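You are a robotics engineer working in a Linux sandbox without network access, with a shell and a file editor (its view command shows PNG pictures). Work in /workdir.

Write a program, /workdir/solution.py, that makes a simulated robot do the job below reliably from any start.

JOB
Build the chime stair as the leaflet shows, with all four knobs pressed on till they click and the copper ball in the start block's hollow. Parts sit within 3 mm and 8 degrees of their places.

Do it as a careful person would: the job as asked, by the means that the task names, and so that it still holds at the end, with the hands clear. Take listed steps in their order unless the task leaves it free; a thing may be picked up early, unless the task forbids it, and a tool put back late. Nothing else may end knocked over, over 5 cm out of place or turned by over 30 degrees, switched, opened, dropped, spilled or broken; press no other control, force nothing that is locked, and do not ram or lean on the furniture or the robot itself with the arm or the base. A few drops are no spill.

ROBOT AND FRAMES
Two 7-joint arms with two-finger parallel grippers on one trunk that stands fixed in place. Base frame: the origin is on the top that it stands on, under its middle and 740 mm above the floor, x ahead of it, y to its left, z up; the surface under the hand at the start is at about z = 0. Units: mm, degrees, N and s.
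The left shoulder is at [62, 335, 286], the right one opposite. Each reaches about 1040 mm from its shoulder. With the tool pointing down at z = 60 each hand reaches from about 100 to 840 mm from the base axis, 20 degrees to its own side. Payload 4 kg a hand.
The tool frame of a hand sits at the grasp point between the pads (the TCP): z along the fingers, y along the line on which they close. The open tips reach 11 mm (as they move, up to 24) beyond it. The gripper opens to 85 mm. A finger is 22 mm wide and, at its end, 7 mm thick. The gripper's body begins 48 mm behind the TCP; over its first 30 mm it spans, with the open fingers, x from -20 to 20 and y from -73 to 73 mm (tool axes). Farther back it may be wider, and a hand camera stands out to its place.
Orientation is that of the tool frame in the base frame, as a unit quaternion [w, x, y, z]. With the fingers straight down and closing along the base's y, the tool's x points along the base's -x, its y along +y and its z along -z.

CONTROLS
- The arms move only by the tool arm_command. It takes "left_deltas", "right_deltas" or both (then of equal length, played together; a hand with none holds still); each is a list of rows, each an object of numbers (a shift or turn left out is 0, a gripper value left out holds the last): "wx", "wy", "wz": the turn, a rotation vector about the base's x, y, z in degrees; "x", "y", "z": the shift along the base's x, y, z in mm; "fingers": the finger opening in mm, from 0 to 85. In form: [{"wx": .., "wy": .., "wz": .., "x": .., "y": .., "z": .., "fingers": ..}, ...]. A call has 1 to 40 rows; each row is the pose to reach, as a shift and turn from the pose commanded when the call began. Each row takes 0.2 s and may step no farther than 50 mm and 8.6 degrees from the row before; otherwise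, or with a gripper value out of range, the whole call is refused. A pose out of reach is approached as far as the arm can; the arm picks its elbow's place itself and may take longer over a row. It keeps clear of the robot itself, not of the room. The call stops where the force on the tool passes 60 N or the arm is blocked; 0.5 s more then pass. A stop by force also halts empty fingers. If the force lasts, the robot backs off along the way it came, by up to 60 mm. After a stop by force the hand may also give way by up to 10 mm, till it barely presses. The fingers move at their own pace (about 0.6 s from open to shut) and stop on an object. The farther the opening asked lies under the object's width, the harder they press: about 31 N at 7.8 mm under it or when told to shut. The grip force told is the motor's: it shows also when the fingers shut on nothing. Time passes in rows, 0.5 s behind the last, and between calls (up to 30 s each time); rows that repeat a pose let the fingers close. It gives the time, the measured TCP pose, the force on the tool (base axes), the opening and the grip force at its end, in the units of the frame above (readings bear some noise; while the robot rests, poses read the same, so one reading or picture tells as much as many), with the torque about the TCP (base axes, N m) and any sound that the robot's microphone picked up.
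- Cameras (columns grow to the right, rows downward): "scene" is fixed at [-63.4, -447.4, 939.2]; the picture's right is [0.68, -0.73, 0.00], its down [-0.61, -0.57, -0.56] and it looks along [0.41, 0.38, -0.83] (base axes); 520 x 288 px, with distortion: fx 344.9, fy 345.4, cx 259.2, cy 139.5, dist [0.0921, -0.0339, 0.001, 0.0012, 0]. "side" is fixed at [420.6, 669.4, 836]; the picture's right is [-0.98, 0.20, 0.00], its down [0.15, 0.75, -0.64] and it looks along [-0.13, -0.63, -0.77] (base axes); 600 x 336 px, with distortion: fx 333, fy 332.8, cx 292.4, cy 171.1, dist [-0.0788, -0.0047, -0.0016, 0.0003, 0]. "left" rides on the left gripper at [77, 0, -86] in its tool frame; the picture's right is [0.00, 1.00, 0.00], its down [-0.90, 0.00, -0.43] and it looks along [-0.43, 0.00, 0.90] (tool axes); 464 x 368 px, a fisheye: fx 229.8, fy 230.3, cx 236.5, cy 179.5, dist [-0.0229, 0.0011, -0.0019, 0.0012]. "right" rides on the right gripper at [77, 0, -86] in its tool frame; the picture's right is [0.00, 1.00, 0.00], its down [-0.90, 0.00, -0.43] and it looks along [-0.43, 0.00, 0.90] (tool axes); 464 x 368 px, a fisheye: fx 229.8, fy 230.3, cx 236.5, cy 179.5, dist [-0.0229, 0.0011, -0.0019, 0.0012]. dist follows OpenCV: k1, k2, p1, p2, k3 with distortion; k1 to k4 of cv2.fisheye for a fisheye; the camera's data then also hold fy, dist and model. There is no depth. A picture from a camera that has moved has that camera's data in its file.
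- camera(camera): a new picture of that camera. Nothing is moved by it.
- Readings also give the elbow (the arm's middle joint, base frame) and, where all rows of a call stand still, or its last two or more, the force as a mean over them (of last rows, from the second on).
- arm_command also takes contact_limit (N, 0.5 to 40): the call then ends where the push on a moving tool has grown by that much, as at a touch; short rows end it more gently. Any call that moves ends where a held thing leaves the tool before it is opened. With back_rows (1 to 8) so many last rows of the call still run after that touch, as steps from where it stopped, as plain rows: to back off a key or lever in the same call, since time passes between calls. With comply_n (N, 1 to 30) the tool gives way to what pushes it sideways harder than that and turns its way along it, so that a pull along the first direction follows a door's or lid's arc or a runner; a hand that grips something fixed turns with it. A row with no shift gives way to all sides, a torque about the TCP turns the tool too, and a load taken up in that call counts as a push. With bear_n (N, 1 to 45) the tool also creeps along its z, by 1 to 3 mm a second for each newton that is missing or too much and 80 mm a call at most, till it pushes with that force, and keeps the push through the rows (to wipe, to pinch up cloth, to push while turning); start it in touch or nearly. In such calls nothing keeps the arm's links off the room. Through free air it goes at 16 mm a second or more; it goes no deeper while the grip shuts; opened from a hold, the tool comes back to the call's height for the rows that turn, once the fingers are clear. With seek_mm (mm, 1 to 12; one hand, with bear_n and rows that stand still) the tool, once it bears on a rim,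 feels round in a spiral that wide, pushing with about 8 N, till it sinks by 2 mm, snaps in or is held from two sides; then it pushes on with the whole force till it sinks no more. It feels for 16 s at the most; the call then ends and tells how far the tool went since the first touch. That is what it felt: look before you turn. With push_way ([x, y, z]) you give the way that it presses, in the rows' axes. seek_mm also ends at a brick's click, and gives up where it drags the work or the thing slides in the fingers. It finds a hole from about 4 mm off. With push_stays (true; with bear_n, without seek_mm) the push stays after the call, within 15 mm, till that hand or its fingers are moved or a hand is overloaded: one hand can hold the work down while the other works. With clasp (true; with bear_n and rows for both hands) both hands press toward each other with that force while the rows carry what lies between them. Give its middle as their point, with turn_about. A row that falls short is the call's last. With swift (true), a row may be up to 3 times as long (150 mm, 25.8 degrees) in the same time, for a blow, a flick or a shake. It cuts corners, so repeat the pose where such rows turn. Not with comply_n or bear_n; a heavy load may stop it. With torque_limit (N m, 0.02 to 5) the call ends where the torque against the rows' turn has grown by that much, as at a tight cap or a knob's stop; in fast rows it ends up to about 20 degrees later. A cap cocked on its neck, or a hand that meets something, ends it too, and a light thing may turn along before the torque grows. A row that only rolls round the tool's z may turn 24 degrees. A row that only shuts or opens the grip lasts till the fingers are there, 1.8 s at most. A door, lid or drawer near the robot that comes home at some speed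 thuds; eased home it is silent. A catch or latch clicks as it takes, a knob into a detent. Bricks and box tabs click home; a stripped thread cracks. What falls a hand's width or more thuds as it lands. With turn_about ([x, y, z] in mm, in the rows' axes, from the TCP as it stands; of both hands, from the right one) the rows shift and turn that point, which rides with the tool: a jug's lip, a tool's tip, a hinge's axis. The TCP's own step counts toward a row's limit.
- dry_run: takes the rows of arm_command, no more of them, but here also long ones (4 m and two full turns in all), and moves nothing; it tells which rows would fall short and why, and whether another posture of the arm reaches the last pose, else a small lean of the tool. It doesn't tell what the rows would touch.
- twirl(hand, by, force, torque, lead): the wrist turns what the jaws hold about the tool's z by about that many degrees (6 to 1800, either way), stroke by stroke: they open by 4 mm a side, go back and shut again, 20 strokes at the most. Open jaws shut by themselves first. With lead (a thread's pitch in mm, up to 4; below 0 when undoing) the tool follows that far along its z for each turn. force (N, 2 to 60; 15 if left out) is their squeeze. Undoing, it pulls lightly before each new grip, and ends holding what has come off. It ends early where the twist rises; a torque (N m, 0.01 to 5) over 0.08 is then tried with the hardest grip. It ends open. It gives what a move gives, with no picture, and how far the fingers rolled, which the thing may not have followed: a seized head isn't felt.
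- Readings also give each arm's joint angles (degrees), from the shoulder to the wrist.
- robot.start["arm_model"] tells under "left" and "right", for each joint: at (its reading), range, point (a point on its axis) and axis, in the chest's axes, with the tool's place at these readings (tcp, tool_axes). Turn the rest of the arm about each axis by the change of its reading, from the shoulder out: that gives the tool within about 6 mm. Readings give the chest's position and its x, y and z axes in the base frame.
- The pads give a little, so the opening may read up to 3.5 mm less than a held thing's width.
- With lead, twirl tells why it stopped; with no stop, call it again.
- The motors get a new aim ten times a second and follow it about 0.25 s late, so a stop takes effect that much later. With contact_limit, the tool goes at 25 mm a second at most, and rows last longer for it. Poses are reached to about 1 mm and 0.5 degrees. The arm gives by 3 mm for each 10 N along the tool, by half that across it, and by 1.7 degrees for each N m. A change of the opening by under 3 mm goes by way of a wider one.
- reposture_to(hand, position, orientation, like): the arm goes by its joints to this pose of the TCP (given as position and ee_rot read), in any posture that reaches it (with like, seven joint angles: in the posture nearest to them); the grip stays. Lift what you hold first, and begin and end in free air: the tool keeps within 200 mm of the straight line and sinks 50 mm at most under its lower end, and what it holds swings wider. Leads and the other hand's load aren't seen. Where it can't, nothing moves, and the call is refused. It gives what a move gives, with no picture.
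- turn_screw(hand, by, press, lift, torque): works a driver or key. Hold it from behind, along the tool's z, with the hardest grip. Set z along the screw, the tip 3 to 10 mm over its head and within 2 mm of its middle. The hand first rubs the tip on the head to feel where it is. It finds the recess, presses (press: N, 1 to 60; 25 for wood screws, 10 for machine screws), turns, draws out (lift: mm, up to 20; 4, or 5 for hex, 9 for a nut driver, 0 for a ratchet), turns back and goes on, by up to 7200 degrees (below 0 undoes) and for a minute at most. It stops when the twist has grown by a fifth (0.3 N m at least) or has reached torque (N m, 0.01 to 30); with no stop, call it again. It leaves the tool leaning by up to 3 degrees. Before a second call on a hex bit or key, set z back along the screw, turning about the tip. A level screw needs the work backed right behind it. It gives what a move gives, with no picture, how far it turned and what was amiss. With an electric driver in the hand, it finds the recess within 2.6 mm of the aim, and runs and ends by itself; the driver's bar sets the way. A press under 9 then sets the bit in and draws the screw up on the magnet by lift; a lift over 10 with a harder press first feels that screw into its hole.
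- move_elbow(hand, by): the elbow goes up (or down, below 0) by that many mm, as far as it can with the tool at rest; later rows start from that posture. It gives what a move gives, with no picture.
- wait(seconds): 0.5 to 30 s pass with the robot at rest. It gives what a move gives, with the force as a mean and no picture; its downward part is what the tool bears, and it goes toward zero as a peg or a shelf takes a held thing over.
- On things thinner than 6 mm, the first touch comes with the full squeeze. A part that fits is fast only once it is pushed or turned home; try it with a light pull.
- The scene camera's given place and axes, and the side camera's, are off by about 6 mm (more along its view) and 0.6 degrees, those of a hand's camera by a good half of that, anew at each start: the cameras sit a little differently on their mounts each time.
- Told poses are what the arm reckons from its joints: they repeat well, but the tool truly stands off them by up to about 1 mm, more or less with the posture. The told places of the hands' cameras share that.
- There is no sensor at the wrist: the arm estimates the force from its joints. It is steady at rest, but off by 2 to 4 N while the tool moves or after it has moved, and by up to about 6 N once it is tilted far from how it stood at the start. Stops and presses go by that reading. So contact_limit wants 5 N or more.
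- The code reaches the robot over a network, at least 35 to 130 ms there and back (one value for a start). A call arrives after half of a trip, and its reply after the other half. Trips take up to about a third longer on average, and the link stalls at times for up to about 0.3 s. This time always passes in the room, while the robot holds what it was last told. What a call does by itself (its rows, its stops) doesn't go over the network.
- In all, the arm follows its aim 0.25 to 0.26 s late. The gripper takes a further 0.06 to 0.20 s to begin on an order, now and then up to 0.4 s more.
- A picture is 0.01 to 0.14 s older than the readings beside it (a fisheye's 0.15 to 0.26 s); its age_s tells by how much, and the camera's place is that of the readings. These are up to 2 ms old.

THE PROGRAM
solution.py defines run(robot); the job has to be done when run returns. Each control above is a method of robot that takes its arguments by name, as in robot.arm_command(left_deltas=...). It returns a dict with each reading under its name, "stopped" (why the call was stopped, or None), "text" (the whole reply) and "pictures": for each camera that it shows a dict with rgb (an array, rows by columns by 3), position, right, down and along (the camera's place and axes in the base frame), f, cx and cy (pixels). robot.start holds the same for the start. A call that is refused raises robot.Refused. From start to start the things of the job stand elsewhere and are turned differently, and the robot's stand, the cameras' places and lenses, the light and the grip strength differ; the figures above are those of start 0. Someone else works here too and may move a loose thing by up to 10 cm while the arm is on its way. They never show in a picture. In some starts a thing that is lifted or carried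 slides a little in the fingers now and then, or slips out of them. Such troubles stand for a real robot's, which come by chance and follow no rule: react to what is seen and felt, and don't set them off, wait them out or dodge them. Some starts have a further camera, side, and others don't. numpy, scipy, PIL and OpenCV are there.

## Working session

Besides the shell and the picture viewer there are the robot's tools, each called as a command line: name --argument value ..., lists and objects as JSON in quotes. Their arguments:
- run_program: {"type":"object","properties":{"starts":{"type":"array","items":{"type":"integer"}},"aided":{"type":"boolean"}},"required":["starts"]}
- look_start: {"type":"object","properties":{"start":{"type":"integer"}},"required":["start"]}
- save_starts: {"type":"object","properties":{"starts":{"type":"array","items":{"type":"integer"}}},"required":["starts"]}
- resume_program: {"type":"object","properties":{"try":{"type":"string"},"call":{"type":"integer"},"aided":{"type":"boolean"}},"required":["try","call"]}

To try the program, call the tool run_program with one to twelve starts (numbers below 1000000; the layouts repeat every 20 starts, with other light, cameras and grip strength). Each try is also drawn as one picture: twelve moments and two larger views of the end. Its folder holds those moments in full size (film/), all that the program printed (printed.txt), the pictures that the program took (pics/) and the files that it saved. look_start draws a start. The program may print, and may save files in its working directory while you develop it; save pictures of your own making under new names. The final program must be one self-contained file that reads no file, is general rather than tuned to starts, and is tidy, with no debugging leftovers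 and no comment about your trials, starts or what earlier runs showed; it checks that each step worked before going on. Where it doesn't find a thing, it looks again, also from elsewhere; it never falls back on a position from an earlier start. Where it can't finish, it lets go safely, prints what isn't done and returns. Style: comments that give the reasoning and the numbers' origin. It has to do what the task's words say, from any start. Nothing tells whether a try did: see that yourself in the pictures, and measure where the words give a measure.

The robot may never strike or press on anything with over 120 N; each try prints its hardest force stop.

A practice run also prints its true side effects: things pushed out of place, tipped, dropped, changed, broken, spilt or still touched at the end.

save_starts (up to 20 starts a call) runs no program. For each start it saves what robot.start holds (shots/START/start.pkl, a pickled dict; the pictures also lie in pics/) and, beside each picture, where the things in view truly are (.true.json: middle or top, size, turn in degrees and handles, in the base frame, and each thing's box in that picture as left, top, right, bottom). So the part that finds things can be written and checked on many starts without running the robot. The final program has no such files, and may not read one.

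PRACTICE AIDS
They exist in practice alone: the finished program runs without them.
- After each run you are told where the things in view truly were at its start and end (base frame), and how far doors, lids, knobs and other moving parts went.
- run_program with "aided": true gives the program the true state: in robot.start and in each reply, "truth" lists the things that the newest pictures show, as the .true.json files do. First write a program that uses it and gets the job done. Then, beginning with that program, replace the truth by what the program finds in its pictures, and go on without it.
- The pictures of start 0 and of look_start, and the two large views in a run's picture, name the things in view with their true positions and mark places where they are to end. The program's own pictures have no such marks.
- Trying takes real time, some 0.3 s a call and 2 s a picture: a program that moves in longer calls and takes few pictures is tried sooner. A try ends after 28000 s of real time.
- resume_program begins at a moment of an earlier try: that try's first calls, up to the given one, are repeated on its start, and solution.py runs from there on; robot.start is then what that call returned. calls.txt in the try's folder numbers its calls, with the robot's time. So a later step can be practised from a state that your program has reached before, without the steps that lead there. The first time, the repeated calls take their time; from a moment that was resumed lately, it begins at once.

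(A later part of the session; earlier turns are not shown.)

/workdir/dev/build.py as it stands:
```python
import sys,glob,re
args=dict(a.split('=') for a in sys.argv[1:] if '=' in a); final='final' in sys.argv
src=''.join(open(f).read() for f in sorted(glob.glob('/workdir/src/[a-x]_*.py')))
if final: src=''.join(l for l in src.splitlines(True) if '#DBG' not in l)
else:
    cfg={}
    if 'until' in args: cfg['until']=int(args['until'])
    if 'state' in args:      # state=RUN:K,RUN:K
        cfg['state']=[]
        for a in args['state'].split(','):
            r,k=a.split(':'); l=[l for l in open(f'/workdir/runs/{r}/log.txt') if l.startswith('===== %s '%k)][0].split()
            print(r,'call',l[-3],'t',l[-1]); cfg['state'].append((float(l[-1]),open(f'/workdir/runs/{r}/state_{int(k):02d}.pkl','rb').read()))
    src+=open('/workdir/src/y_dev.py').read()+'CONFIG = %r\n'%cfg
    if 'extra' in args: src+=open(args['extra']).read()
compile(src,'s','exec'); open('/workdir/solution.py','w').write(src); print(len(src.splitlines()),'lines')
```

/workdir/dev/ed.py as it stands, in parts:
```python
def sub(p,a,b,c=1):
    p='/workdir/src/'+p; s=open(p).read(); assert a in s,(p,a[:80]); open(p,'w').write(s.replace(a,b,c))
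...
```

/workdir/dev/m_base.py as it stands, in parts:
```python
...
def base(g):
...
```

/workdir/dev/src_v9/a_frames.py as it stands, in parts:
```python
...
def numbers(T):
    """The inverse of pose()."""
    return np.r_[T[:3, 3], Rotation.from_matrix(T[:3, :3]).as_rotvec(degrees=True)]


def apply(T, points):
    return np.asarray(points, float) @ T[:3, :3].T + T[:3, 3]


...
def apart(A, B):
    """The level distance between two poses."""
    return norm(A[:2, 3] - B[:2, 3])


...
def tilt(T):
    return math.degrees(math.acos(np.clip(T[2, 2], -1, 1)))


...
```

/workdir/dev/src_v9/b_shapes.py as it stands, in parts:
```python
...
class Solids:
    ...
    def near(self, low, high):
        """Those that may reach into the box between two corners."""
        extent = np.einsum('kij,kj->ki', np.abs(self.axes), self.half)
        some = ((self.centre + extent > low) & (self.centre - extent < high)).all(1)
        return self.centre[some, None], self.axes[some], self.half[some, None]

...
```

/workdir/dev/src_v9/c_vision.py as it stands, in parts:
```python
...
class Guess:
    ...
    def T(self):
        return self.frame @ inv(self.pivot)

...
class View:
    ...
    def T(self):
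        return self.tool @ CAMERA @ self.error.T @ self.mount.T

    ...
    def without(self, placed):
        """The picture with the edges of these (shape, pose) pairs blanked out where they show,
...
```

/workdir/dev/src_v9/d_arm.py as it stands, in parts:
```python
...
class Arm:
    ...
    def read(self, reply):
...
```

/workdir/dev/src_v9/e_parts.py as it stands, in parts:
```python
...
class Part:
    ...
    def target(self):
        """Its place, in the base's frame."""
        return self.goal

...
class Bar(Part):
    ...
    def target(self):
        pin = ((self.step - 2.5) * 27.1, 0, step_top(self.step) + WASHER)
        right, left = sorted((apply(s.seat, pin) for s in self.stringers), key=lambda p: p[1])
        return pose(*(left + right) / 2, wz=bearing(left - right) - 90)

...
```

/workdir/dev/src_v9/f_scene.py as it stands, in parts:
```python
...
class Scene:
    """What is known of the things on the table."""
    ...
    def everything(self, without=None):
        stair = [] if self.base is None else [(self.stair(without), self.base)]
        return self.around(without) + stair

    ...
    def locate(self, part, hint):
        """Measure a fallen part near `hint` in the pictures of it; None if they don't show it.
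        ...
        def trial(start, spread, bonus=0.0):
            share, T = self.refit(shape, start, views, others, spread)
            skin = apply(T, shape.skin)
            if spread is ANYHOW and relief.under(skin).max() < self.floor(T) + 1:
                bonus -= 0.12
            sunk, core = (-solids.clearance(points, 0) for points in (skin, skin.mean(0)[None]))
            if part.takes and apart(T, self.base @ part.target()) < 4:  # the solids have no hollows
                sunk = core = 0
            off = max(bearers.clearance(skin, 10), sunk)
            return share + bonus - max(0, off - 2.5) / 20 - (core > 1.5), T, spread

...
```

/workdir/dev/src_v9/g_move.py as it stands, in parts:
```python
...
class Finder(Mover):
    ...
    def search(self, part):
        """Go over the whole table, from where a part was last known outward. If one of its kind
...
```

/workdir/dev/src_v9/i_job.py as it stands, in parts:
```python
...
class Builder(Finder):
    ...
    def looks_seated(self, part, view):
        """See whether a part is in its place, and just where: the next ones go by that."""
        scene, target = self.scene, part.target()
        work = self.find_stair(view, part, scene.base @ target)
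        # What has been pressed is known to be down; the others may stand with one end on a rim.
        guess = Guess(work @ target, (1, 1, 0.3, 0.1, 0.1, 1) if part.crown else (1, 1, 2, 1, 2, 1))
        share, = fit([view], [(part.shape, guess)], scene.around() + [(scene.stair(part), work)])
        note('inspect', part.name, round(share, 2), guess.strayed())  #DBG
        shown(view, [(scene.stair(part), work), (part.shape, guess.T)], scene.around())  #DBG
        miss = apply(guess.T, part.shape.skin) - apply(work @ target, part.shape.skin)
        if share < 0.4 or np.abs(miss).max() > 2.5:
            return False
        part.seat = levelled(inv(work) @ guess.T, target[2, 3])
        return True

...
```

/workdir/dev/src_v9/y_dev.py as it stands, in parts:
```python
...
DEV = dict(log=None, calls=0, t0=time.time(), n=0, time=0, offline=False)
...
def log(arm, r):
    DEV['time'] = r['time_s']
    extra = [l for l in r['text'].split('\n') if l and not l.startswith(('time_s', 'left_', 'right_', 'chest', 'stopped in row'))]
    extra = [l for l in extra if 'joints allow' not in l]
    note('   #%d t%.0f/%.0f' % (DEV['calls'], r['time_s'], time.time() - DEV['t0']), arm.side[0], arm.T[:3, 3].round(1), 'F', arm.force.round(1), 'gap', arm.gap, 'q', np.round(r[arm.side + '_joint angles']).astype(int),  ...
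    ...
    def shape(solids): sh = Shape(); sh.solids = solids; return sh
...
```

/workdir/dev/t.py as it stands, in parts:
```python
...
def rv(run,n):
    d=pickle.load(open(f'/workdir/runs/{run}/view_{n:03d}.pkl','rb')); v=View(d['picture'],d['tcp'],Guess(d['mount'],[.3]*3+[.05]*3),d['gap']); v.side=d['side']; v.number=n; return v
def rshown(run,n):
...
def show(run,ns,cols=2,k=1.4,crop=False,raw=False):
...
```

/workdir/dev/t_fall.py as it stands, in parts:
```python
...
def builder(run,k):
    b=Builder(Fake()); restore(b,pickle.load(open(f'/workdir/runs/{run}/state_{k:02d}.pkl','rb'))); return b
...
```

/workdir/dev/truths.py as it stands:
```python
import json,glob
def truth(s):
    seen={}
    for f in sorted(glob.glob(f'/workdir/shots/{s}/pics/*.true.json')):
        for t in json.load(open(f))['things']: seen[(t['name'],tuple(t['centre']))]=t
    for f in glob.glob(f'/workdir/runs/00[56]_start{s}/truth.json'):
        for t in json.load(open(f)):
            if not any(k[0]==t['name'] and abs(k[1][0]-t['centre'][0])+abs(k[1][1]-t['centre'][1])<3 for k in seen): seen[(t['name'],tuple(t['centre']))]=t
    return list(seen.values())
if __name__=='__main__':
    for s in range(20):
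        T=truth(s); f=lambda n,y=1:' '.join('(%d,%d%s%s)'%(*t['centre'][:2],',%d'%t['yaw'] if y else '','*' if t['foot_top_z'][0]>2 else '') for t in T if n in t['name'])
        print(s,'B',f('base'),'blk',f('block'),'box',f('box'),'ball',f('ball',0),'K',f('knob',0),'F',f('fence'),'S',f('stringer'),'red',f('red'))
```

View /workdir/runs/017_start95/film.png

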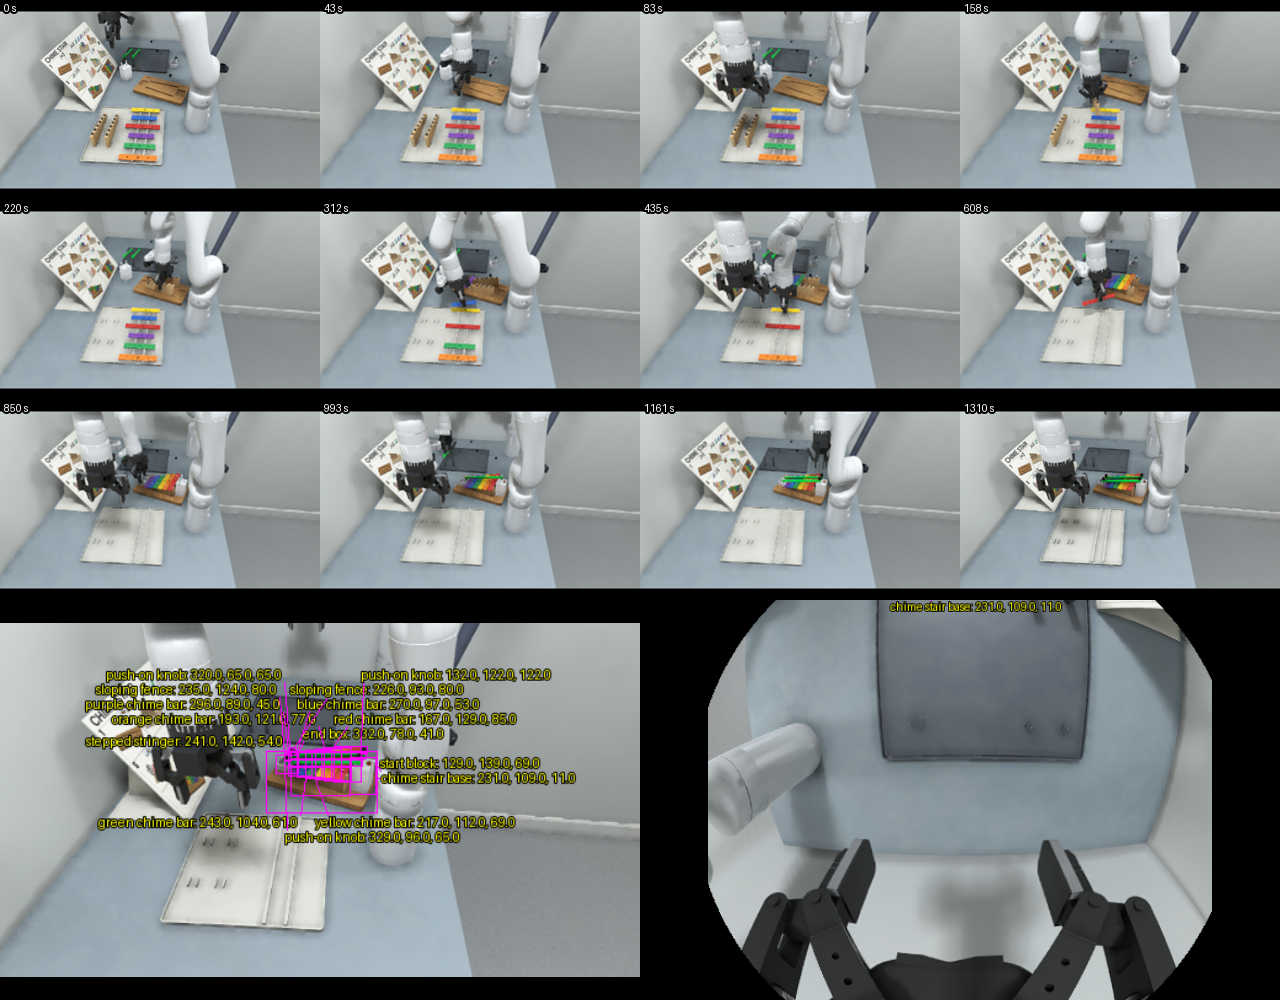

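```bash
cd /workdir; for r in 90:9 92:14 93:8; do run=017_start${r%:*}; k=${r#*:}; echo == $run $k; awk "/^===== $k /{f=1} /^===== $((k+1)) /{f=0} f" runs/$run/log.txt | grep -E '^(plan|sight|line_up|aligned|descended|inspect|stair|TROUBLE|locate|glimpses|   view)' | cut -c1-170; done
```

```text
== 017_start90 9
plan end box left 4.4 [  4.01   0.    31.95 178.46  -0.   -23.49] (0, -15) None
   view 58
sight end box 0.75 [-0.59 -1.22  0.1  -0.    0.    0.16] [ 134.98 -241.58    0.23    0.01    0.05   49.03]
   view 59
sight end box 0.71 [ 0.49 -0.27  0.72  0.03 -0.07  0.11] [ 135.51 -241.38    0.95    0.06   -0.01   49.14]
   view 60
stair 0.72 [ 1.06 -0.47  0.06 -0.12 -0.   -0.21]
line_up 0.75 load [ 0.15 -0.35  0.07  0.03  0.08  0.03] off [-0.46 -0.15 55.76  0.    0.21  0.38]
   view 61
stair 0.71 [-0.74 -0.09 -0.11 -0.04  0.12 -0.13]
line_up 0.78 load [-0.15 -0.29 -0.09  0.02  0.3   0.01] off [ 0.03  1.58 12.8   0.23  0.01  0.01]
aligned [-0.26 -0.76  8.19 -0.32 -0.1  -0.03] end 0
descended [-0.24  0.55  1.09 -0.31 -0.09  0.04]
   view 62
stair 0.59 [ 1.52  0.04  2.88 -0.08 -0.22  0.14]
inspect end box 0.71 [-1.15  0.27 -2.59 -0.05  0.32 -0.08]
   view 63
stair 0.62 [-1.16  2.51  2.32 -0.1  -0.27 -0.17]
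inspect end box 0.78 [-0.6  -0.92 -2.52  0.01  0.51  0.03]
TROUBLE end box it is not seated
   view 64
glimpses [((0.81), array([323.,  92.,  39.])), ((0.81), array([323.,  92.,  39.])), ((0.8), array([323.,  92.,  40.])), ((0.78), array([323.,  92.,  40.])), ((0.58), arra
   view 65
locate end box 0.88 [322.92  91.63  40.59] 0 (4, 4, 0.5, 0.15, 0.15, 4)
plan end box left 1.0 [  0.     0.    29.81 180.     0.     0.  ] (0, 0) None
   view 66
locate end box 0.89 [322.44  91.61  39.85] 0 (4, 4, 0.5, 0.15, 0.15, 4)
sight end box 0.74 [-0.31 -0.95 -1.32 -0.32  0.53  0.44] [322.02  92.    15.2    0.09   0.7  -93.9 ]
   view 67
locate end box 0.8 [322.38  91.76  40.12] 1 (4, 4, 0.5, 0.15, 0.15, 4)
sight end box 0.76 [  -0.14    0.09   26.16 -179.95    0.38   -1.05] [ 322.29   91.9    41.36  122.33 -131.52   -0.22]
TROUBLE end box it lies otherwise than it seemed
plan end box left 23.2 [   0.05    0.     -2.81    0.29    0.   -180.  ] (1, 0, 0, 0) [346.74 -92.49  37.86 -36.3  135.48  13.41]
   view 68
locate end box 0.92 [322.16  91.46  17.46] 180 (4, 4, 0.5, 0.15, 0.15, 4)
sight end box 0.74 [ 0.77 -0.08 -0.4  -0.08  0.06  0.04] [ 322.31   91.12   41.76  122.22 -131.5    -0.24]
   view 69
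locate end box 0.92 [322.47  91.22  17.36] 180 (4, 4, 0.5, 0.15, 0.15, 4)
sight end box 0.79 [-0.21 -0.54  0.06 -0.05 -0.08  0.13] [ 322.87   91.3    41.69  122.08 -131.65   -0.38]
   view 70
   view 71
locate end box 0.84 [359.46 -85.76  28.77] 0 (4, 4, 0.5, 0.15, 0.15, 4)
plan end box left 1.2 [  0.     0.    29.81 180.     0.     0.  ] (0, 0) None
   view 72
locate end box 0.85 [359.21 -85.84  28.24] 0 (4, 4, 0.5, 0.15, 0.15, 4)
sight end box 0.76 [ 0.48  0.01 -0.53  0.07  0.16 -0.19] [ 359.09  -86.04    4.16    0.18   -0.03 -149.78]
   view 73
locate end box 0.83 [359.37 -85.79  28.72] 0 (4, 4, 0.5, 0.15, 0.15, 4)
sight end box 0.7 [-0.51 -0.15  0.53 -0.13  0.28  0.24] [ 359.46  -85.66    4.69    0.5     0.24 -149.54]
   view 74
stair 0.83 [-0.31 -2.06  0.38 -0.05  0.04  0.34]
line_up 0.65 load [-0.54 -0.31  0.07 -0.01 -0.57 -0.1 ] off [-0.43  1.33 55.55  0.07 -0.48 -0.64]
   view 75
stair 0.78 [-0.57 -0.29 -0.45 -0.01  0.03 -0.05]
line_up 0.81 load [-0.37 -0.25  0.18 -0.07 -0.64 -0.06] off [ 0.86  0.05 12.98 -0.4  -0.16  0.48]
aligned [ 0.12 -0.08  8.38 -0.01  0.15 -0.04] end 0
descended [-0.09  0.1   1.68 -0.01  0.15 -0.04]
   view 76
stair 0.56 [ 1.23 -0.26  3.31  0.   -0.16  0.21]
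inspect end box 0.66 [-1.14  0.09 -2.94 -0.18  0.27 -0.23]
   view 77
stair 0.64 [-0.34  2.56  1.86 -0.12 -0.33 -0.48]
inspect end box 0.82 [-0.46 -0.91 -1.79 -0.08 -0.01 -0.16]
== 017_start92 14
plan knob right 12.0 [  4.29   1.54  27.72 163.78  28.52 -51.64] (7.5, -7, -35) [ 387.47  -77.53    0.      0.      0.   -120.  ]
   view 82
sight knob 0.8 [-0.11  0.43 -0.06  0.    0.    0.16] [ 162.23 -287.12    0.16    0.      0.01    0.4 ]
   view 83
sight knob 0.8 [-0.18 -0.16 -0.28  0.   -0.   -0.32] [ 162.05 -287.29   -0.13    0.01    0.      0.09]
plan knob right 0.4 [   0.     -0.     25.8    61.07 -169.32   -0.  ] (7.5, 0, 0) None
   view 84
sight knob 0.8 [ 0.41  0.39 -0.02  0.   -0.    0.06] [ 387.11  -78.16   -0.02   -0.     -0.01 -119.94]
   view 85
sight knob 0.0
   view 86
stair 0.61 [-0.35  0.57 -0.54 -0.02 -0.09  0.17]
line_up 0.61 load [ 0.15 -0.28 -0.15 -0.    0.   -0.  ] off [ 0.39 -0.2  33.32 -0.17  0.23 -0.1 ]
   view 87
stair 0.62 [ 0.02 -0.13 -0.22  0.01 -0.04  0.07]
line_up 0.58 load [-0.01 -0.1  -0.31 -0.    0.01 -0.  ] off [ 0.16 -0.01 13.26  0.26 -0.1  -0.17]
aligned [ 0.22  0.14 10.26  0.19  0.04 -0.24] end 0
descended [-0.15 -0.21  0.56  0.19  0.04 -0.24]
== 017_start93 8
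plan start block right 11.0 [   0.     -5.8    78.43 -113.44  113.44   25.15] None [ 393.3 -101.7    0.    -0.     0.    30. ]
   view 54
sight start block 0.64 [-0.07  0.05 -0.02  0.06 -0.02  0.02] [ 164.41 -440.92    0.04    0.05    0.19   96.58]
   view 55
sight start block 0.53 [-0.4   0.79 -0.43  0.04  0.05 -0.58] [ 163.67 -441.41   -0.39    0.03    0.26   96.  ]
plan start block right 2.4 [  0.     0.    74.81 180.    -0.    -0.  ] (180, 0) None
   view 56
sight start block 0.76 [-0.42 -1.3   0.3  -0.    0.11  0.73] [ 393.88 -102.71    0.3    -0.03    0.1    30.73]
   view 57
sight start block 0.78 [ 0.18  0.08  0.3   0.08  0.06 -0.06] [ 394.   -102.55    0.6     0.03    0.18   30.67]
   view 58
stair 0.74 [ 0.03 -1.56  0.81 -0.08 -0.07 -0.46]
line_up 0.85 load [ 0.02 -0.18  0.23  0.35  0.06 -0.06] off [-0.16  1.15 95.67  0.66  0.29  0.25]
   view 59
stair 0.66 [ 0.32  0.27  0.05 -0.02 -0.19  0.01]
line_up 0.6 load [-0.07 -0.31  0.23  0.12  0.25 -0.03] off [-0.39 -1.37 12.95 -0.63  0.26  0.3 ]
aligned [ 0.17 -0.37  7.74 -0.09  0.05 -0.18] end 0
descended [-0.79 -0.71  5.35 -0.21  0.16 -0.18]
   view 60
stair 0.64 [-0.09 -0.08  0.02 -0.05 -0.19  0.02]
line_up 0.6 load [-0.08 -0.33  0.23  0.11  0.27 -0.02] off [-0.69 -0.42  5.37 -0.03  0.14 -0.22]
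aligned [ 0.59  0.11  8.67  0.16 -0.28  0.15] end 0
descended [ 0.58 -0.04  6.67  0.04 -0.28  0.15]
   view 61
stair 0.63 [ 0.1  -0.18  0.13 -0.08 -0.18 -0.01]
line_up 0.61 load [-0.11 -0.32  0.19  0.13  0.27 -0.03] off [ 0.49  0.33  6.5   0.15 -0.33  0.07]
aligned [ 0.86  0.44  8.1  -0.14  0.16  0.15] end 0
descended [ 0.85  0.14  6.5  -0.14  0.16  0.15]
   view 62
stair 0.66 [ 0.02  0.    0.02 -0.06 -0.19  0.03]
line_up 0.58 load [-0.1  -0.33  0.2   0.11  0.26 -0.02] off [ 0.95  0.34  6.64 -0.11  0.1   0.04]
aligned [-0.9  -0.12  7.85 -0.17  0.05  0.01] end 0
descended [-1.12 -0.2   1.05  0.05  0.05  0.01]
   view 63
stair 0.67 [-0.52  0.05  0.6  -0.06 -0.02 -0.  ]
inspect start block 0.6 [ 0.02  0.38  0.22  0.35 -0.22 -0.28]
```

```bash
cd /workdir; export OMP_NUM_THREADS=1 OPENBLAS_NUM_THREADS=1; sed -n 50,200p dev/t.py | cut -c1-220; cat dev/t_fall.py | head -20 | cut -c1-220
```

```text
def grid(v,T,u0,u1,v0,v1,k=6,tick=10):
    u,w=np.meshgrid(np.arange(u0,u1,1/k),np.arange(v1,v0,-1/k)); im=v.sample(rgb_of(v),v.project(apply(T,np.dstack([u,w,0*u]))),cv2.INTER_CUBIC); ov=im.copy()
    for a in range(int(np.ceil(u0/tick))*tick,int(u1)+1,tick): cv2.line(ov,(int((a-u0)*k),0),(int((a-u0)*k),9999),(0,255,255)); cv2.putText(im,str(a),(int((a-u0)*k)+1,10),0,.35,(255,0,0))
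    for a in range(int(np.ceil(v0/tick))*tick,int(v1)+1,tick): cv2.line(ov,(0,int((v1-a)*k)),(9999,int((v1-a)*k)),(0,255,255)); cv2.putText(im,str(a),(1,int((v1-a)*k)-2),0,.35,(255,0,0))
    return (im*.8+ov*.2).astype(np.uint8)
SURVEY={int(r.split('start')[1]):r.split('/')[-1] for r in glob.glob('/workdir/runs/00[56]_*')}
def rv(run,n):
    d=pickle.load(open(f'/workdir/runs/{run}/view_{n:03d}.pkl','rb')); v=View(d['picture'],d['tcp'],Guess(d['mount'],[.3]*3+[.05]*3),d['gap']); v.side=d['side']; v.number=n; return v
def rshown(run,n):
    d=pickle.load(open(f'/workdir/runs/{run}/shown_{n:03d}.pkl','rb')); out=[]
    for key in ('placed','others'):
        L=[]
        for e,so,r,c,T in d[key]:
            s=Sphere(r,COPPER) if r else Shape(convex=c); s.solids=so
            if e is not None: s.edges=e
            L.append((s,T))
        out.append(L)
    return out
def show(run,ns,cols=2,k=1.4,crop=False,raw=False):
    import os; ims=[]
    for n in ns:
        v=rv(run,n)
        if not raw and os.path.exists(f'/workdir/runs/{run}/shown_{n:03d}.pkl'):
            P,O=rshown(run,n); im=overlay(v,P,k=k,others=O,crop=crop)
        else: im=cv2.resize(rgb_of(v),None,fx=abs(k) if k>0 else 1,fy=abs(k) if k>0 else 1,interpolation=cv2.INTER_CUBIC)
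        cv2.putText(im,str(n),(4,16),0,.6,(255,0,255),2); ims.append(im)
    save(mont(ims,cols))
def tr(run,n,name):
    return [(t['centre'],t['tilt'],t['yaw']) for t in pickle.load(open(f'/workdir/runs/{run}/view_{n:03d}.pkl','rb'))['truth'] or [] if name in t['name']]
def crop(run,n,P,half=60,k=3):
    v=rv(run,n); c=v.project(np.array([P],float))[0]; im=cv2.getRectSubPix(rgb_of(v),(2*half,2*half),tuple(map(float,c))); im=cv2.resize(im,None,fx=k,fy=k,interpolation=cv2.INTER_CUBIC); cv2.putText(im,run[-2:]+':'+str(n
exec(open('/workdir/dev/t.py').read())
from drops import drops
class Fake:
    def __init__(s): s.start=pickle.load(open('/workdir/shots/0/start.pkl','rb'))
def builder(run,k):
    b=Builder(Fake()); restore(b,pickle.load(open(f'/workdir/runs/{run}/state_{k:02d}.pkl','rb'))); return b
cases=[(d['run'],0,d['k'],d['views'],d['truth']) for d in drops()]
cases+=[('011_start23',8,8,[61,62],None),('011_start30',8,8,[57,58],None),('011_start25',12,12,[80,79],None),('011_start28',2,2,[24,25],None),('011_start23',6,6,[44,45],None)]
if __name__=='__main__':
  ims=[]; DEV['offline']=True
  if 'v' in sys.argv: DEV['log']=sys.stdout
  for i,(run,st,k,ns,t) in enumerate(cases):
    if [a for a in sys.argv[1:] if a.isdigit()] and str(i) not in sys.argv: continue
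    b=builder(run,st); sc=b.scene; p=sc.parts[k]; V=[rv(run,n) for n in ns]; t0=time.time()
    if p.faces and p.mark is None:
        n=ns[0]-(1 if run[:3]=='012' else 2); p.mark=rv(run,n).shade(p.spots,rshown(run,n)[0][0][1]@p.faces[0],Solids([]))
    p.last_seen=p.T; p.T=None
    G=sc.glimpses(p,V[0],V[0].tool[:2,3],240); out='%d %s %s glimpses %s'%(i,run,p.name,[round(float(g[0]),2) for g in G[:3]]); T=G[0][1]
    for n in range(2,len(V)+1):
        p.views=V[:n]; T=sc.locate(p,T)
```

```bash
cd /workdir; export OMP_NUM_THREADS=1 OPENBLAS_NUM_THREADS=1; python3 - <<'EOF'
exec(open('/workdir/dev/t.py').read())
show('017_start90',[62,63],cols=2,k=-700,crop=True)
EOF
grep -h calibrated runs/017_start90/log.txt; awk "/^===== 0 /{f=1} /^===== 9 /{f=0} f" runs/017_start90/log.txt | grep -E '^(=====|inspect|stair)' | cut -c1-100 | grep -B1 -E '^inspect'
python3 - <<'EOF'
import glob,re,numpy as np
Z=[];I=[]
for f in sorted(glob.glob('/workdir/runs/01[67]_*/log.txt')):
    for l in open(f):
        if l.startswith('stair ') and 'elsewhere' not in l:
            v=[float(x) for x in re.search(r'\[(.*?)\]',l)[1].split()]; Z.append((v[2],float(l.split()[1]),f[-15:-8]))
z=np.array([a[0] for a in Z]); print(len(z),np.percentile(z,[0.1,1,5,50,95,99,99.9])); print([a for a in Z if abs(a[0])>1.8])
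EOF
```

```text
calibrated 0.9890598123384579 [ 1.43 -1.43  2.53 -0.22  0.04 -0.01] [329.65 197.19   0.    -0.     0.   -93.94]
calibrated 0.9864373207463187 [-0.95 -0.31  2.    0.02  0.26  0.14] [330.12 197.44   0.    -0.     0.   -93.92]
stair 0.94 [ 0.17 -0.24 -0.05 -0.16  0.02 -0.  ]
inspect stringer 0.71 [-0.    0.01  0.37  0.04 -0.04 -0.14]
--
stair 0.81 [-0.17  0.21  0.28 -0.    0.04 -0.  ]
inspect stringer 0.74 [0.33 0.05 0.08 0.03 0.22 0.07]
--
stair 0.74 [ 0.36 -0.08  0.16 -0.12 -0.03  0.04]
inspect purple bar 0.86 [-0.08  0.14 -0.12  0.01  0.   -0.02]
--
stair 0.75 [-0.02 -0.09 -0.12 -0.15 -0.05 -0.04]
inspect blue bar 0.89 [ 0.09 -0.9  -0.1   0.02  0.   -0.12]
--
stair 0.69 [ 0.33 -0.18  0.01 -0.11  0.02 -0.04]
inspect green bar 0.89 [ 0.    0.22 -0.01 -0.01  0.    0.06]
--
stair 0.71 [ 0.14 -0.21 -0.08 -0.11 -0.01 -0.04]
inspect yellow bar 0.89 [ 0.09 -1.09 -0.07  0.02  0.    0.06]
--
stair 0.7 [ 0.48 -0.02  0.49 -0.11  0.14 -0.17]
inspect orange bar 0.89 [-0.46  0.17 -0.12  0.01 -0.    0.22]
--
stair 0.8 [ 0.26 -0.07  0.29 -0.24  0.04 -0.01]
inspect red bar 0.83 [ 0.07 -0.86 -0.09  0.02 -0.   -0.09]
--
stair 0.63 [-0.55  0.6   0.89 -0.11  0.06  0.09]
inspect start block 0.75 [ 0.33 -0.31 -0.    0.06 -0.37 -0.11]
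1554 [-0.83894 -0.69    -0.437    0.16     1.11     1.5594   2.68645]
[(2.53, 0.57, 'start81'), (1.89, 0.65, 'start81'), (2.02, 0.63, 'start81'), (2.88, 0.59, 'start90'), (2.32, 0.62, 'start90'), (3.31, 0.56, 'start90'), (1.86, 0.64, 'start90'), (2.34, 0.6, 'start93'), (2.36, 0.6, 'start95')]
```

View /workdir/pics/a.png

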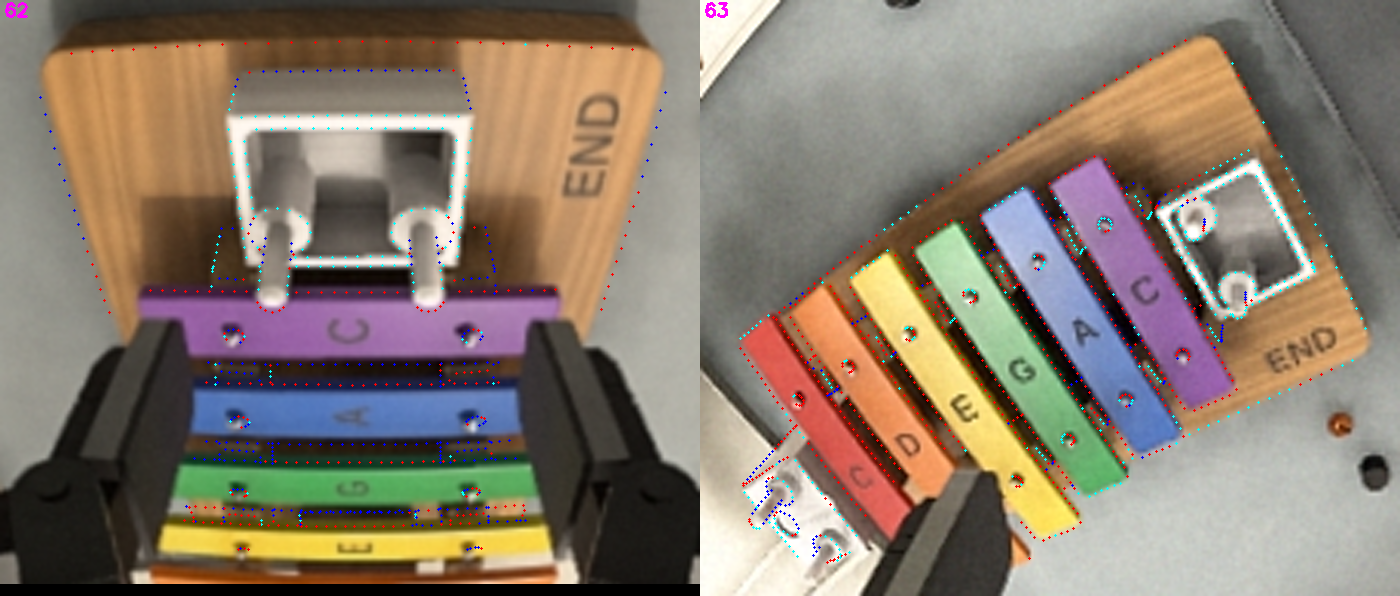

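```bash
cd /workdir; export OMP_NUM_THREADS=1 OPENBLAS_NUM_THREADS=1; cat > dev/t_seat.py <<'EOF'
exec(open('/workdir/dev/t_fall.py').read().split('cases=')[0])
import re,collections
R=collections.defaultdict(list)
for d in sorted(glob.glob('/workdir/runs/01[67]_*')):
    run=d.split('/')[-1]; k=None
    for l in open(d+'/log.txt'):
        if l.startswith('====='): k=int(l.split()[1]); done=False
        elif l.startswith('   view'): n=int(l.split()[1])
        elif l.startswith('inspect') and k in (0,1,8,9) and not done:
            done=True; P,_=rshown(run,n); v=rv(run,n); p=Scene().parts[k]; work,T=P[0][1],P[1][1]
            m=apply(T,p.shape.middle); miss=m-apply(work@p.target(),p.shape.middle); s=m-v.eye
            m2=miss-s*miss[2]/s[2]; R[k].append(np.r_[work[:3,:3].T@miss,(work[:3,:3].T@m2)[:2]])
for k in R: a=np.array(R[k]); print(k,len(a),'mean',a.mean(0),'sd',a.std(0),'max',abs(a).max(0))
EOF
python3 dev/t_seat.py
```

```text
0 24 mean [ 0.18 -0.03  0.18  0.1  -0.04] sd [0.28 0.13 0.12 0.3  0.13] max [0.52 0.22 0.4  0.5  0.24]
1 24 mean [ 0.03 -0.03  0.09  0.   -0.02] sd [0.26 0.14 0.09 0.28 0.14] max [0.49 0.28 0.24 0.58 0.28]
8 24 mean [ 0.16 -0.17  0.    0.13 -0.17] sd [0.29 0.21 0.33 0.24 0.22] max [0.83 0.59 0.88 0.53 0.6 ]
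9 24 mean [-0.5  -0.18 -0.19 -0.38 -0.18] sd [0.35 0.24 0.6  0.41 0.23] max [1.06 0.67 2.59 1.07 0.67]
```

```bash
cd /workdir; export OMP_NUM_THREADS=1 OPENBLAS_NUM_THREADS=1; cat > /tmp/e2.py <<'EOF'
exec(open('/workdir/dev/ed.py').read())
sub('i_job.py','''        if share < 0.4 or np.abs(miss).max() > 2.5:
''','''        # It can't sink through its seat: where it seems too low, the stair seems too near.
        if share < 0.4 or max(np.abs(miss[:, :2]).max(), miss[:, 2].max()) > 2.5:
''')
sub('f_scene.py','''            if part.takes and apart(T, self.base @ part.target()) < 4:  # the solids have no hollows
                sunk = core = 0
''','''            if part.takes:                  # the solids have no hollows, but its seat is one
                miss = apply(T - self.base @ part.target(), shape.middle)
                if norm(miss[:2]) < 4 and miss[2] > -4:
                    sunk = core = 0
''')
EOF
python3 /tmp/e2.py; python3 - <<'EOF'
exec(open('/workdir/dev/t_fall.py').read().split('cases=')[0])
DEV['offline']=True; DEV['log']=sys.stdout
run='017_start90'; b=builder(run,9); sc=b.scene; p=sc.parts[9]; p.takes=[(b.left,None,p.T)]; p.T=None; p.strayed=True; p.last_seen=sc.base@p.target()
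V=[rv(run,n).without(sc.everything()) for n in (64,65,66,67)]; T=p.last_seen
for n in (2,3,4):
    p.views=V[:n]; T=sc.locate(p,T); print(n,numbers(T),tilt(T))
EOF
```

```text
   #0 t0/0 l [541.1  51.6 316. ] F [0. 0. 0.] gap 85.2 q [ 21  36 -20  55  12  90 143]  
   #0 t0/0 r [ 445.3 -311.8  283.8] F [0. 0. 0.] gap 85.2 q [-49  40 -91  96  41  86 135]  
locate end box 0.88 [322.93  91.59  40.59] 0 (4, 4, 0.5, 0.15, 0.15, 4)
flips [((0.83), (-0.0), 0), ((0.35), (-0.04), 180), ((0.35), (-0.04), 180), ((0.55), (-0.04), 0), ((0.26), (-0.02), 0), ((0.26), (-0.02), 0)]
2 [322.95  91.58  16.56  -0.1    0.05 -94.21] 0.09879354409240872
locate end box 0.88 [322.43  91.56  39.96] 0 (4, 4, 0.5, 0.15, 0.15, 4)
flips [((0.83), (-0.0), 0), ((0.5), (-0.04), 180), ((0.5), (-0.04), 180), ((0.58), (-0.04), 0), ((0.18), (-0.02), 0), ((0.14), (-0.02), 0)]
3 [322.36  91.57  15.63  -0.11   0.09 -94.  ] 0.1279311430212376
locate end box 0.79 [322.39  91.67  40.48] 1 (10, 10, 10, 6, 6, 6)
flips [((0.79), (-0.0), 1), ((0.46), (-0.04), 179), ((0.45), (-0.04), 179), ((0.57), (-0.04), 2), ((0.14), (-0.02), 10), ((0.23), (-0.02), 9)]
4 [321.96  91.66  16.24  -0.84   0.77 -94.05] 1.01587939729545
```

```bash
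cd /workdir; cat dev/x_fall.py; for f in runs/01[3467]_*/log.txt; do grep -H -B3 -E '^TROUBLE.*slipped' $f | grep -E '#|TROUBLE' | cut -c1-150 | sed 's/runs\///; s/\/log.txt//' ; done
```

```text
# deliberate drops at a random point of the ordinary route, then the normal recovery; some with a forced drag first
def fall_test(b):
    s = b.scene; b.survey(); seed = int(abs(s.base[0, 3]) * 1000) % 99991; rng = np.random.default_rng(seed)
    todo = set(rng.choice(17, CONFIG.get('drops', 6), replace=False).tolist()); forced = set(); note('TO DROP', sorted(todo))
    plain, plan = Builder.build_in, Planner.plan
    def build_in(b, arm):
        part = arm.load; k = s.parts.index(part)
        if k not in todo or part.strayed: return plain(b, arm)
        todo.remove(k); goal = raised(s.base @ part.target(), part.lead + 20) @ inv(part.held)
        R = b.route(arm, goal, np.vstack([hand_shape(round(arm.gap)).skin, apply(part.held, part.shape.skin)]))[:-1]
        L = np.cumsum([0] + [apart(a, c) for a, c in zip(R, R[1:])]); at = rng.uniform(0.05, 1) * L[-1]; i = np.searchsorted(L, at)
        arm.move(R[0])
        for T in R[1:i]: arm.swing(T)
        a, c = arm.posture(R[i - 1]), arm.posture(R[i]); arm.swing(arm.links(a + (c - a) * (at - L[i - 1]) / (L[i] - L[i - 1]))[2])
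        part.last_seen, part.strayed, arm.load = arm.T @ part.held, True, None; note('DROP', k, numbers(part.last_seen))
        way = unit(R[i][:3, 3] - R[i - 1][:3, 3]) * [1, 1, 0]
        arm.command([np.r_[way * 4 * j + j * Z, 0, 0, 0] for j in (1, 2, 3)], fingers=min(85, part.grip.width + 10))
        if rng.random() < CONFIG.get('drag', .25): forced.add(k)
        raise Trouble('dropped on purpose')
    def forced_plan(P):
        k = s.parts.index(P.part)
        if k in forced and P.part.T[2, 3] < 40:
            forced.remove(k); best = P.drag()
            if best.arm: return best
        return plan(P)
    Builder.build_in, Planner.plan = build_in, forced_plan
    for k, part in enumerate(s.parts):
        checkpoint(b, part)
        try: b.install(part)
        except Hopeless as t:
            note('GAVE UP', k, t)
            if k in (0, 1, 8, 9, 11, 12): break
            part.seat = part.target() if part.T is None else None; part.sure = True
Builder.build = fall_test
013_start40-   #267 t563/802 l [520.4 281.3  74.5] F [-2.5  1.  -0.2] gap 11.2 q [-25  59  -1  89 -50  77  29]  
013_start40-   #268 t564/802 l [520.4 281.1  74.6] F [-1.9  1.1 -0.2] gap 14.0 q [-25  59  -1  89 -50  77  29]  
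013_start40:TROUBLE blue bar it slipped out of the fingers
013_start42-   #255 t564/794 r [ 362.3 -184.2  103.9] F [1.5 1.2 1.6] gap 0.0 q [  2  28   1 123 -40  45 -51] STOP stopped (right hand): 
013_start42-   #256 t566/795 r [ 362.5 -184.1  104.2] F [1.1 1.6 1.4] gap 0.0 q [  2  28   1 123 -40  45 -51]  
013_start42:TROUBLE fence it slipped out of the fingers
013_start43-   #281 t623/834 l [470.5 131.8 145.1] F [-0.8  3.2 -1.6] gap 13.9 q [ -1  51   1  84 -42  84  94] STOP stopped (left hand): 
013_start43-   #282 t624/835 l [471.  132.8 144.9] F [-0.9  4.  -1.5] gap 13.9 q [ -1  51   1  84 -42  84  94]  
013_start43:TROUBLE purple bar it slipped out of the fingers
013_start45-   #116 t232/439 l [335.1 303.2  66.9] F [ 1.5 -2.4  1.3] gap 14.0 q [-21  39   0 119 -29  53  27] STOP stopped (left hand): 
013_start45-   #117 t234/440 l [334.7 302.7  66.7] F [ 1.7 -1.8  2.3] gap 14.0 q [-20  39   0 120 -29  53  27]  
013_start45:TROUBLE purple bar it slipped out of the fingers
014_start51-   #322 t535/1026 l [327.7 -66.3 111.5] F [ 0.5 -0.2  0.3] gap 42.4 q [ 58  35   2  97  -2  48 106] STOP stopped (left hand):
014_start51-   #323 t536/1028 l [327.7 -66.5 111.5] F [ 0.4 -0.1  0.1] gap 42.4 q [ 58  35   2  97  -2  48 106]  
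014_start51:TROUBLE start block it slipped out of the fingers
014_start51-   #415 t726/1257 r [155.7 128.8  72. ] F [-0.8 -0.8 -1.5] gap 42.0 q [ 77  38  -2 100   2  42  39] STOP stopped (right hand)
014_start51-   #416 t727/1257 r [155.6 128.9  72.2] F [-0.2 -0.5 -1.3] gap 42.0 q [ 77  38  -2 100   2  42  39]  
014_start51:TROUBLE end box it slipped out of the fingers
014_start56-   #221 t389/832 r [281.7 208.9 134.9] F [-0.6  0.9 -0.4] gap 13.3 q [67 46 -1 70  1 65 83]  
014_start56-   #222 t390/834 r [281.8 208.9 134.8] F [-0.7  0.9 -0.4] gap 14.0 q [67 46 -1 70  1 65 83]  
014_start56:TROUBLE yellow bar it slipped out of the fingers
014_start58-   #224 t418/846 r [239.1 222.3 119. ] F [-0.4 -1.8 -0.6] gap 13.6 q [ 73  46   2  72  -1  62 -70]  
014_start58-   #225 t420/847 r [239.1 222.1 118.5] F [-0.7 -1.3 -0.4] gap 13.6 q [ 73  46   2  72  -1  61 -70]  
014_start58:TROUBLE yellow bar it slipped out of the fingers
014_start62-   #144 t279/666 l [273.5 261.7  65.7] F [-1.   0.5 -0.3] gap 10.9 q [ 16  27   0 132  -2  35  -1]  
014_start62-   #145 t280/667 l [273.4 261.9  65.4] F [-0.5  0.4 -0.3] gap 14.0 q [ 16  28   0 132  -2  35  -1]  
014_start62:TROUBLE purple bar it slipped out of the fingers
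014_start62-   #577 t952/1541 r [ 378.2 -224.9  109.3] F [0.1 0.7 0.7] gap 0.0 q [ 17  22  -1 123   1  35  49] STOP stopped (right hand):
014_start62-   #578 t952/1542 r [ 378.2 -224.9  109.2] F [0.5 0.7 0.7] gap 0.0 q [ 17  22  -1 123   1  35  49]  
014_start62:TROUBLE fence it slipped out of the fingers
014_start63-   #484 t837/1393 r [282.3 -93.7 131.8] F [-0.3 -0.1  1.1] gap 0.0 q [ 46  18   0 124   0  39 -26]  
014_start63-   #485 t838/1394 r [282.2 -93.7 131.4] F [-0.6  0.   1.3] gap 0.0 q [ 46  18   0 124   0  39 -26]  
014_start63:TROUBLE fence it slipped out of the fingers
016_start81-   #607 t1038/1951 r [ 419.  -145.2   86.1] F [-0.1 -2.  -0.8] gap 6.1 q [26 39 -1 98  1 58 -4] STOP stopped (right hand): th
016_start81-   #608 t1039/1953 r [ 419.  -145.2   86.1] F [ 0.  -2.2 -0.7] gap 19.2 q [26 39 -1 98  1 58 -4]  
016_start81:TROUBLE knob it slipped out of the fingers
016_start82-   #61 t186/667 l [373.4 251.7  80.7] F [ 1.  -0.8 -1.4] gap 3.8 q [ 15  25   1 128   0  28  88]  
016_start82-   #62 t187/669 l [373.5 252.1  80.6] F [ 0.5 -0.3 -0.6] gap 16.6 q [ 15  25   1 128   0  28  88]  
016_start82:TROUBLE stringer it slipped out of the fingers
016_start82-   #534 t937/1741 r [ 377.9 -225.1  110. ] F [-1.4  0.7 -0.8] gap 0.0 q [ 20  22   2 124  -1  35  50]  
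016_start82-   #535 t938/1742 r [ 378.2 -225.1  110. ] F [-1.7  1.  -1. ] gap 12.8 q [ 20  22   2 123  -1  35  50]  
016_start82:TROUBLE fence it slipped out of the fingers
016_start87-   #118 t255/762 l [291.2 114.5  98.9] F [-0.8  0.6 -0.1] gap 14.1 q [ 45  29  -1 115   5  49  14] STOP stopped (left hand): 
016_start87-   #119 t256/762 l [291.1 114.5  98.9] F [-0.8  0.7 -0.2] gap 27.3 q [ 45  29  -1 115   5  49  14]  
016_start87:TROUBLE purple bar it slipped out of the fingers
017_start95-   #322 t612/1104 l [259.9 193.1 137.1] F [ 0.4  0.  -0.3] gap 13.9 q [ 32   8  -2 136   1  36 -87] STOP stopped (left hand):
017_start95-   #323 t613/1105 l [260.  193.1 137.1] F [0.5 0.  0. ] gap 27.3 q [ 32   8  -2 136   1  36 -87]  
017_start95:TROUBLE red bar it slipped out of the fingers
```

```bash
cd /workdir; sed -i "s/CONFIG.get('drag', .25)/CONFIG.get('drag', 0)/" dev/x_fall.py; python3 dev/build.py extra=dev/x_fall.py; cat dev/falls15.py | cut -c1-200
```

```text
2534 lines
exec(open('/workdir/dev/t_fall.py').read().split("cases=")[0])
import re
NAMES=['stringer']*2+[c+' bar' for c in reversed(BAR_COLOURS)]+['block','box','ball','fence','fence']+['knob']*4
def fallcases(batch):
    out=[]
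    for d in sorted(glob.glob(f'/workdir/runs/{batch}_*')):
        run=d.split('/')[-1]; cur=None
        for ln,l in enumerate(open(d+'/log.txt')):
            if l.startswith('DROP'):
                k=int(l.split()[1]); cur=dict(run=run,k=k,at=np.array([float(x) for x in l[l.index('[')+1:l.index(']')].split()]),views=[],line=ln,loc=[],troubles=0,open=True,ok=None); out.append(cur)
            elif cur is None: continue
            elif l.startswith('   view') and cur['open']: cur['views'].append(int(l.split()[1]))
            elif l.startswith('locate') and cur['open']: cur['loc'].append(l.strip())
            elif l.startswith('plan'): cur['open']=False
            elif l.startswith('TROUBLE'): cur['troubles']+=1
            elif l.startswith('GAVE'): cur['ok']=False; cur=None
            elif l.startswith('====='): cur['ok']=True; cur=None
    return out
if __name__=='__main__':
    for i,c in enumerate(fallcases(sys.argv[1])):
        T=[t for t in tr(c['run'],c['views'][0],NAMES[c['k']].split()[0])]
        T=sorted(T,key=lambda t:norm(np.array(t[0])[:2]-c['at'][:2]))[:1]
        print(i,c['run'][-2:],c['k'],NAMES[c['k']],c['at'][:3].round(),'views',c['views'][0],len(c['views']),'truth',T and (np.round(T[0][0]).astype(int).tolist(),round(T[0][1])),'tr',c['troubles']-1,
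```

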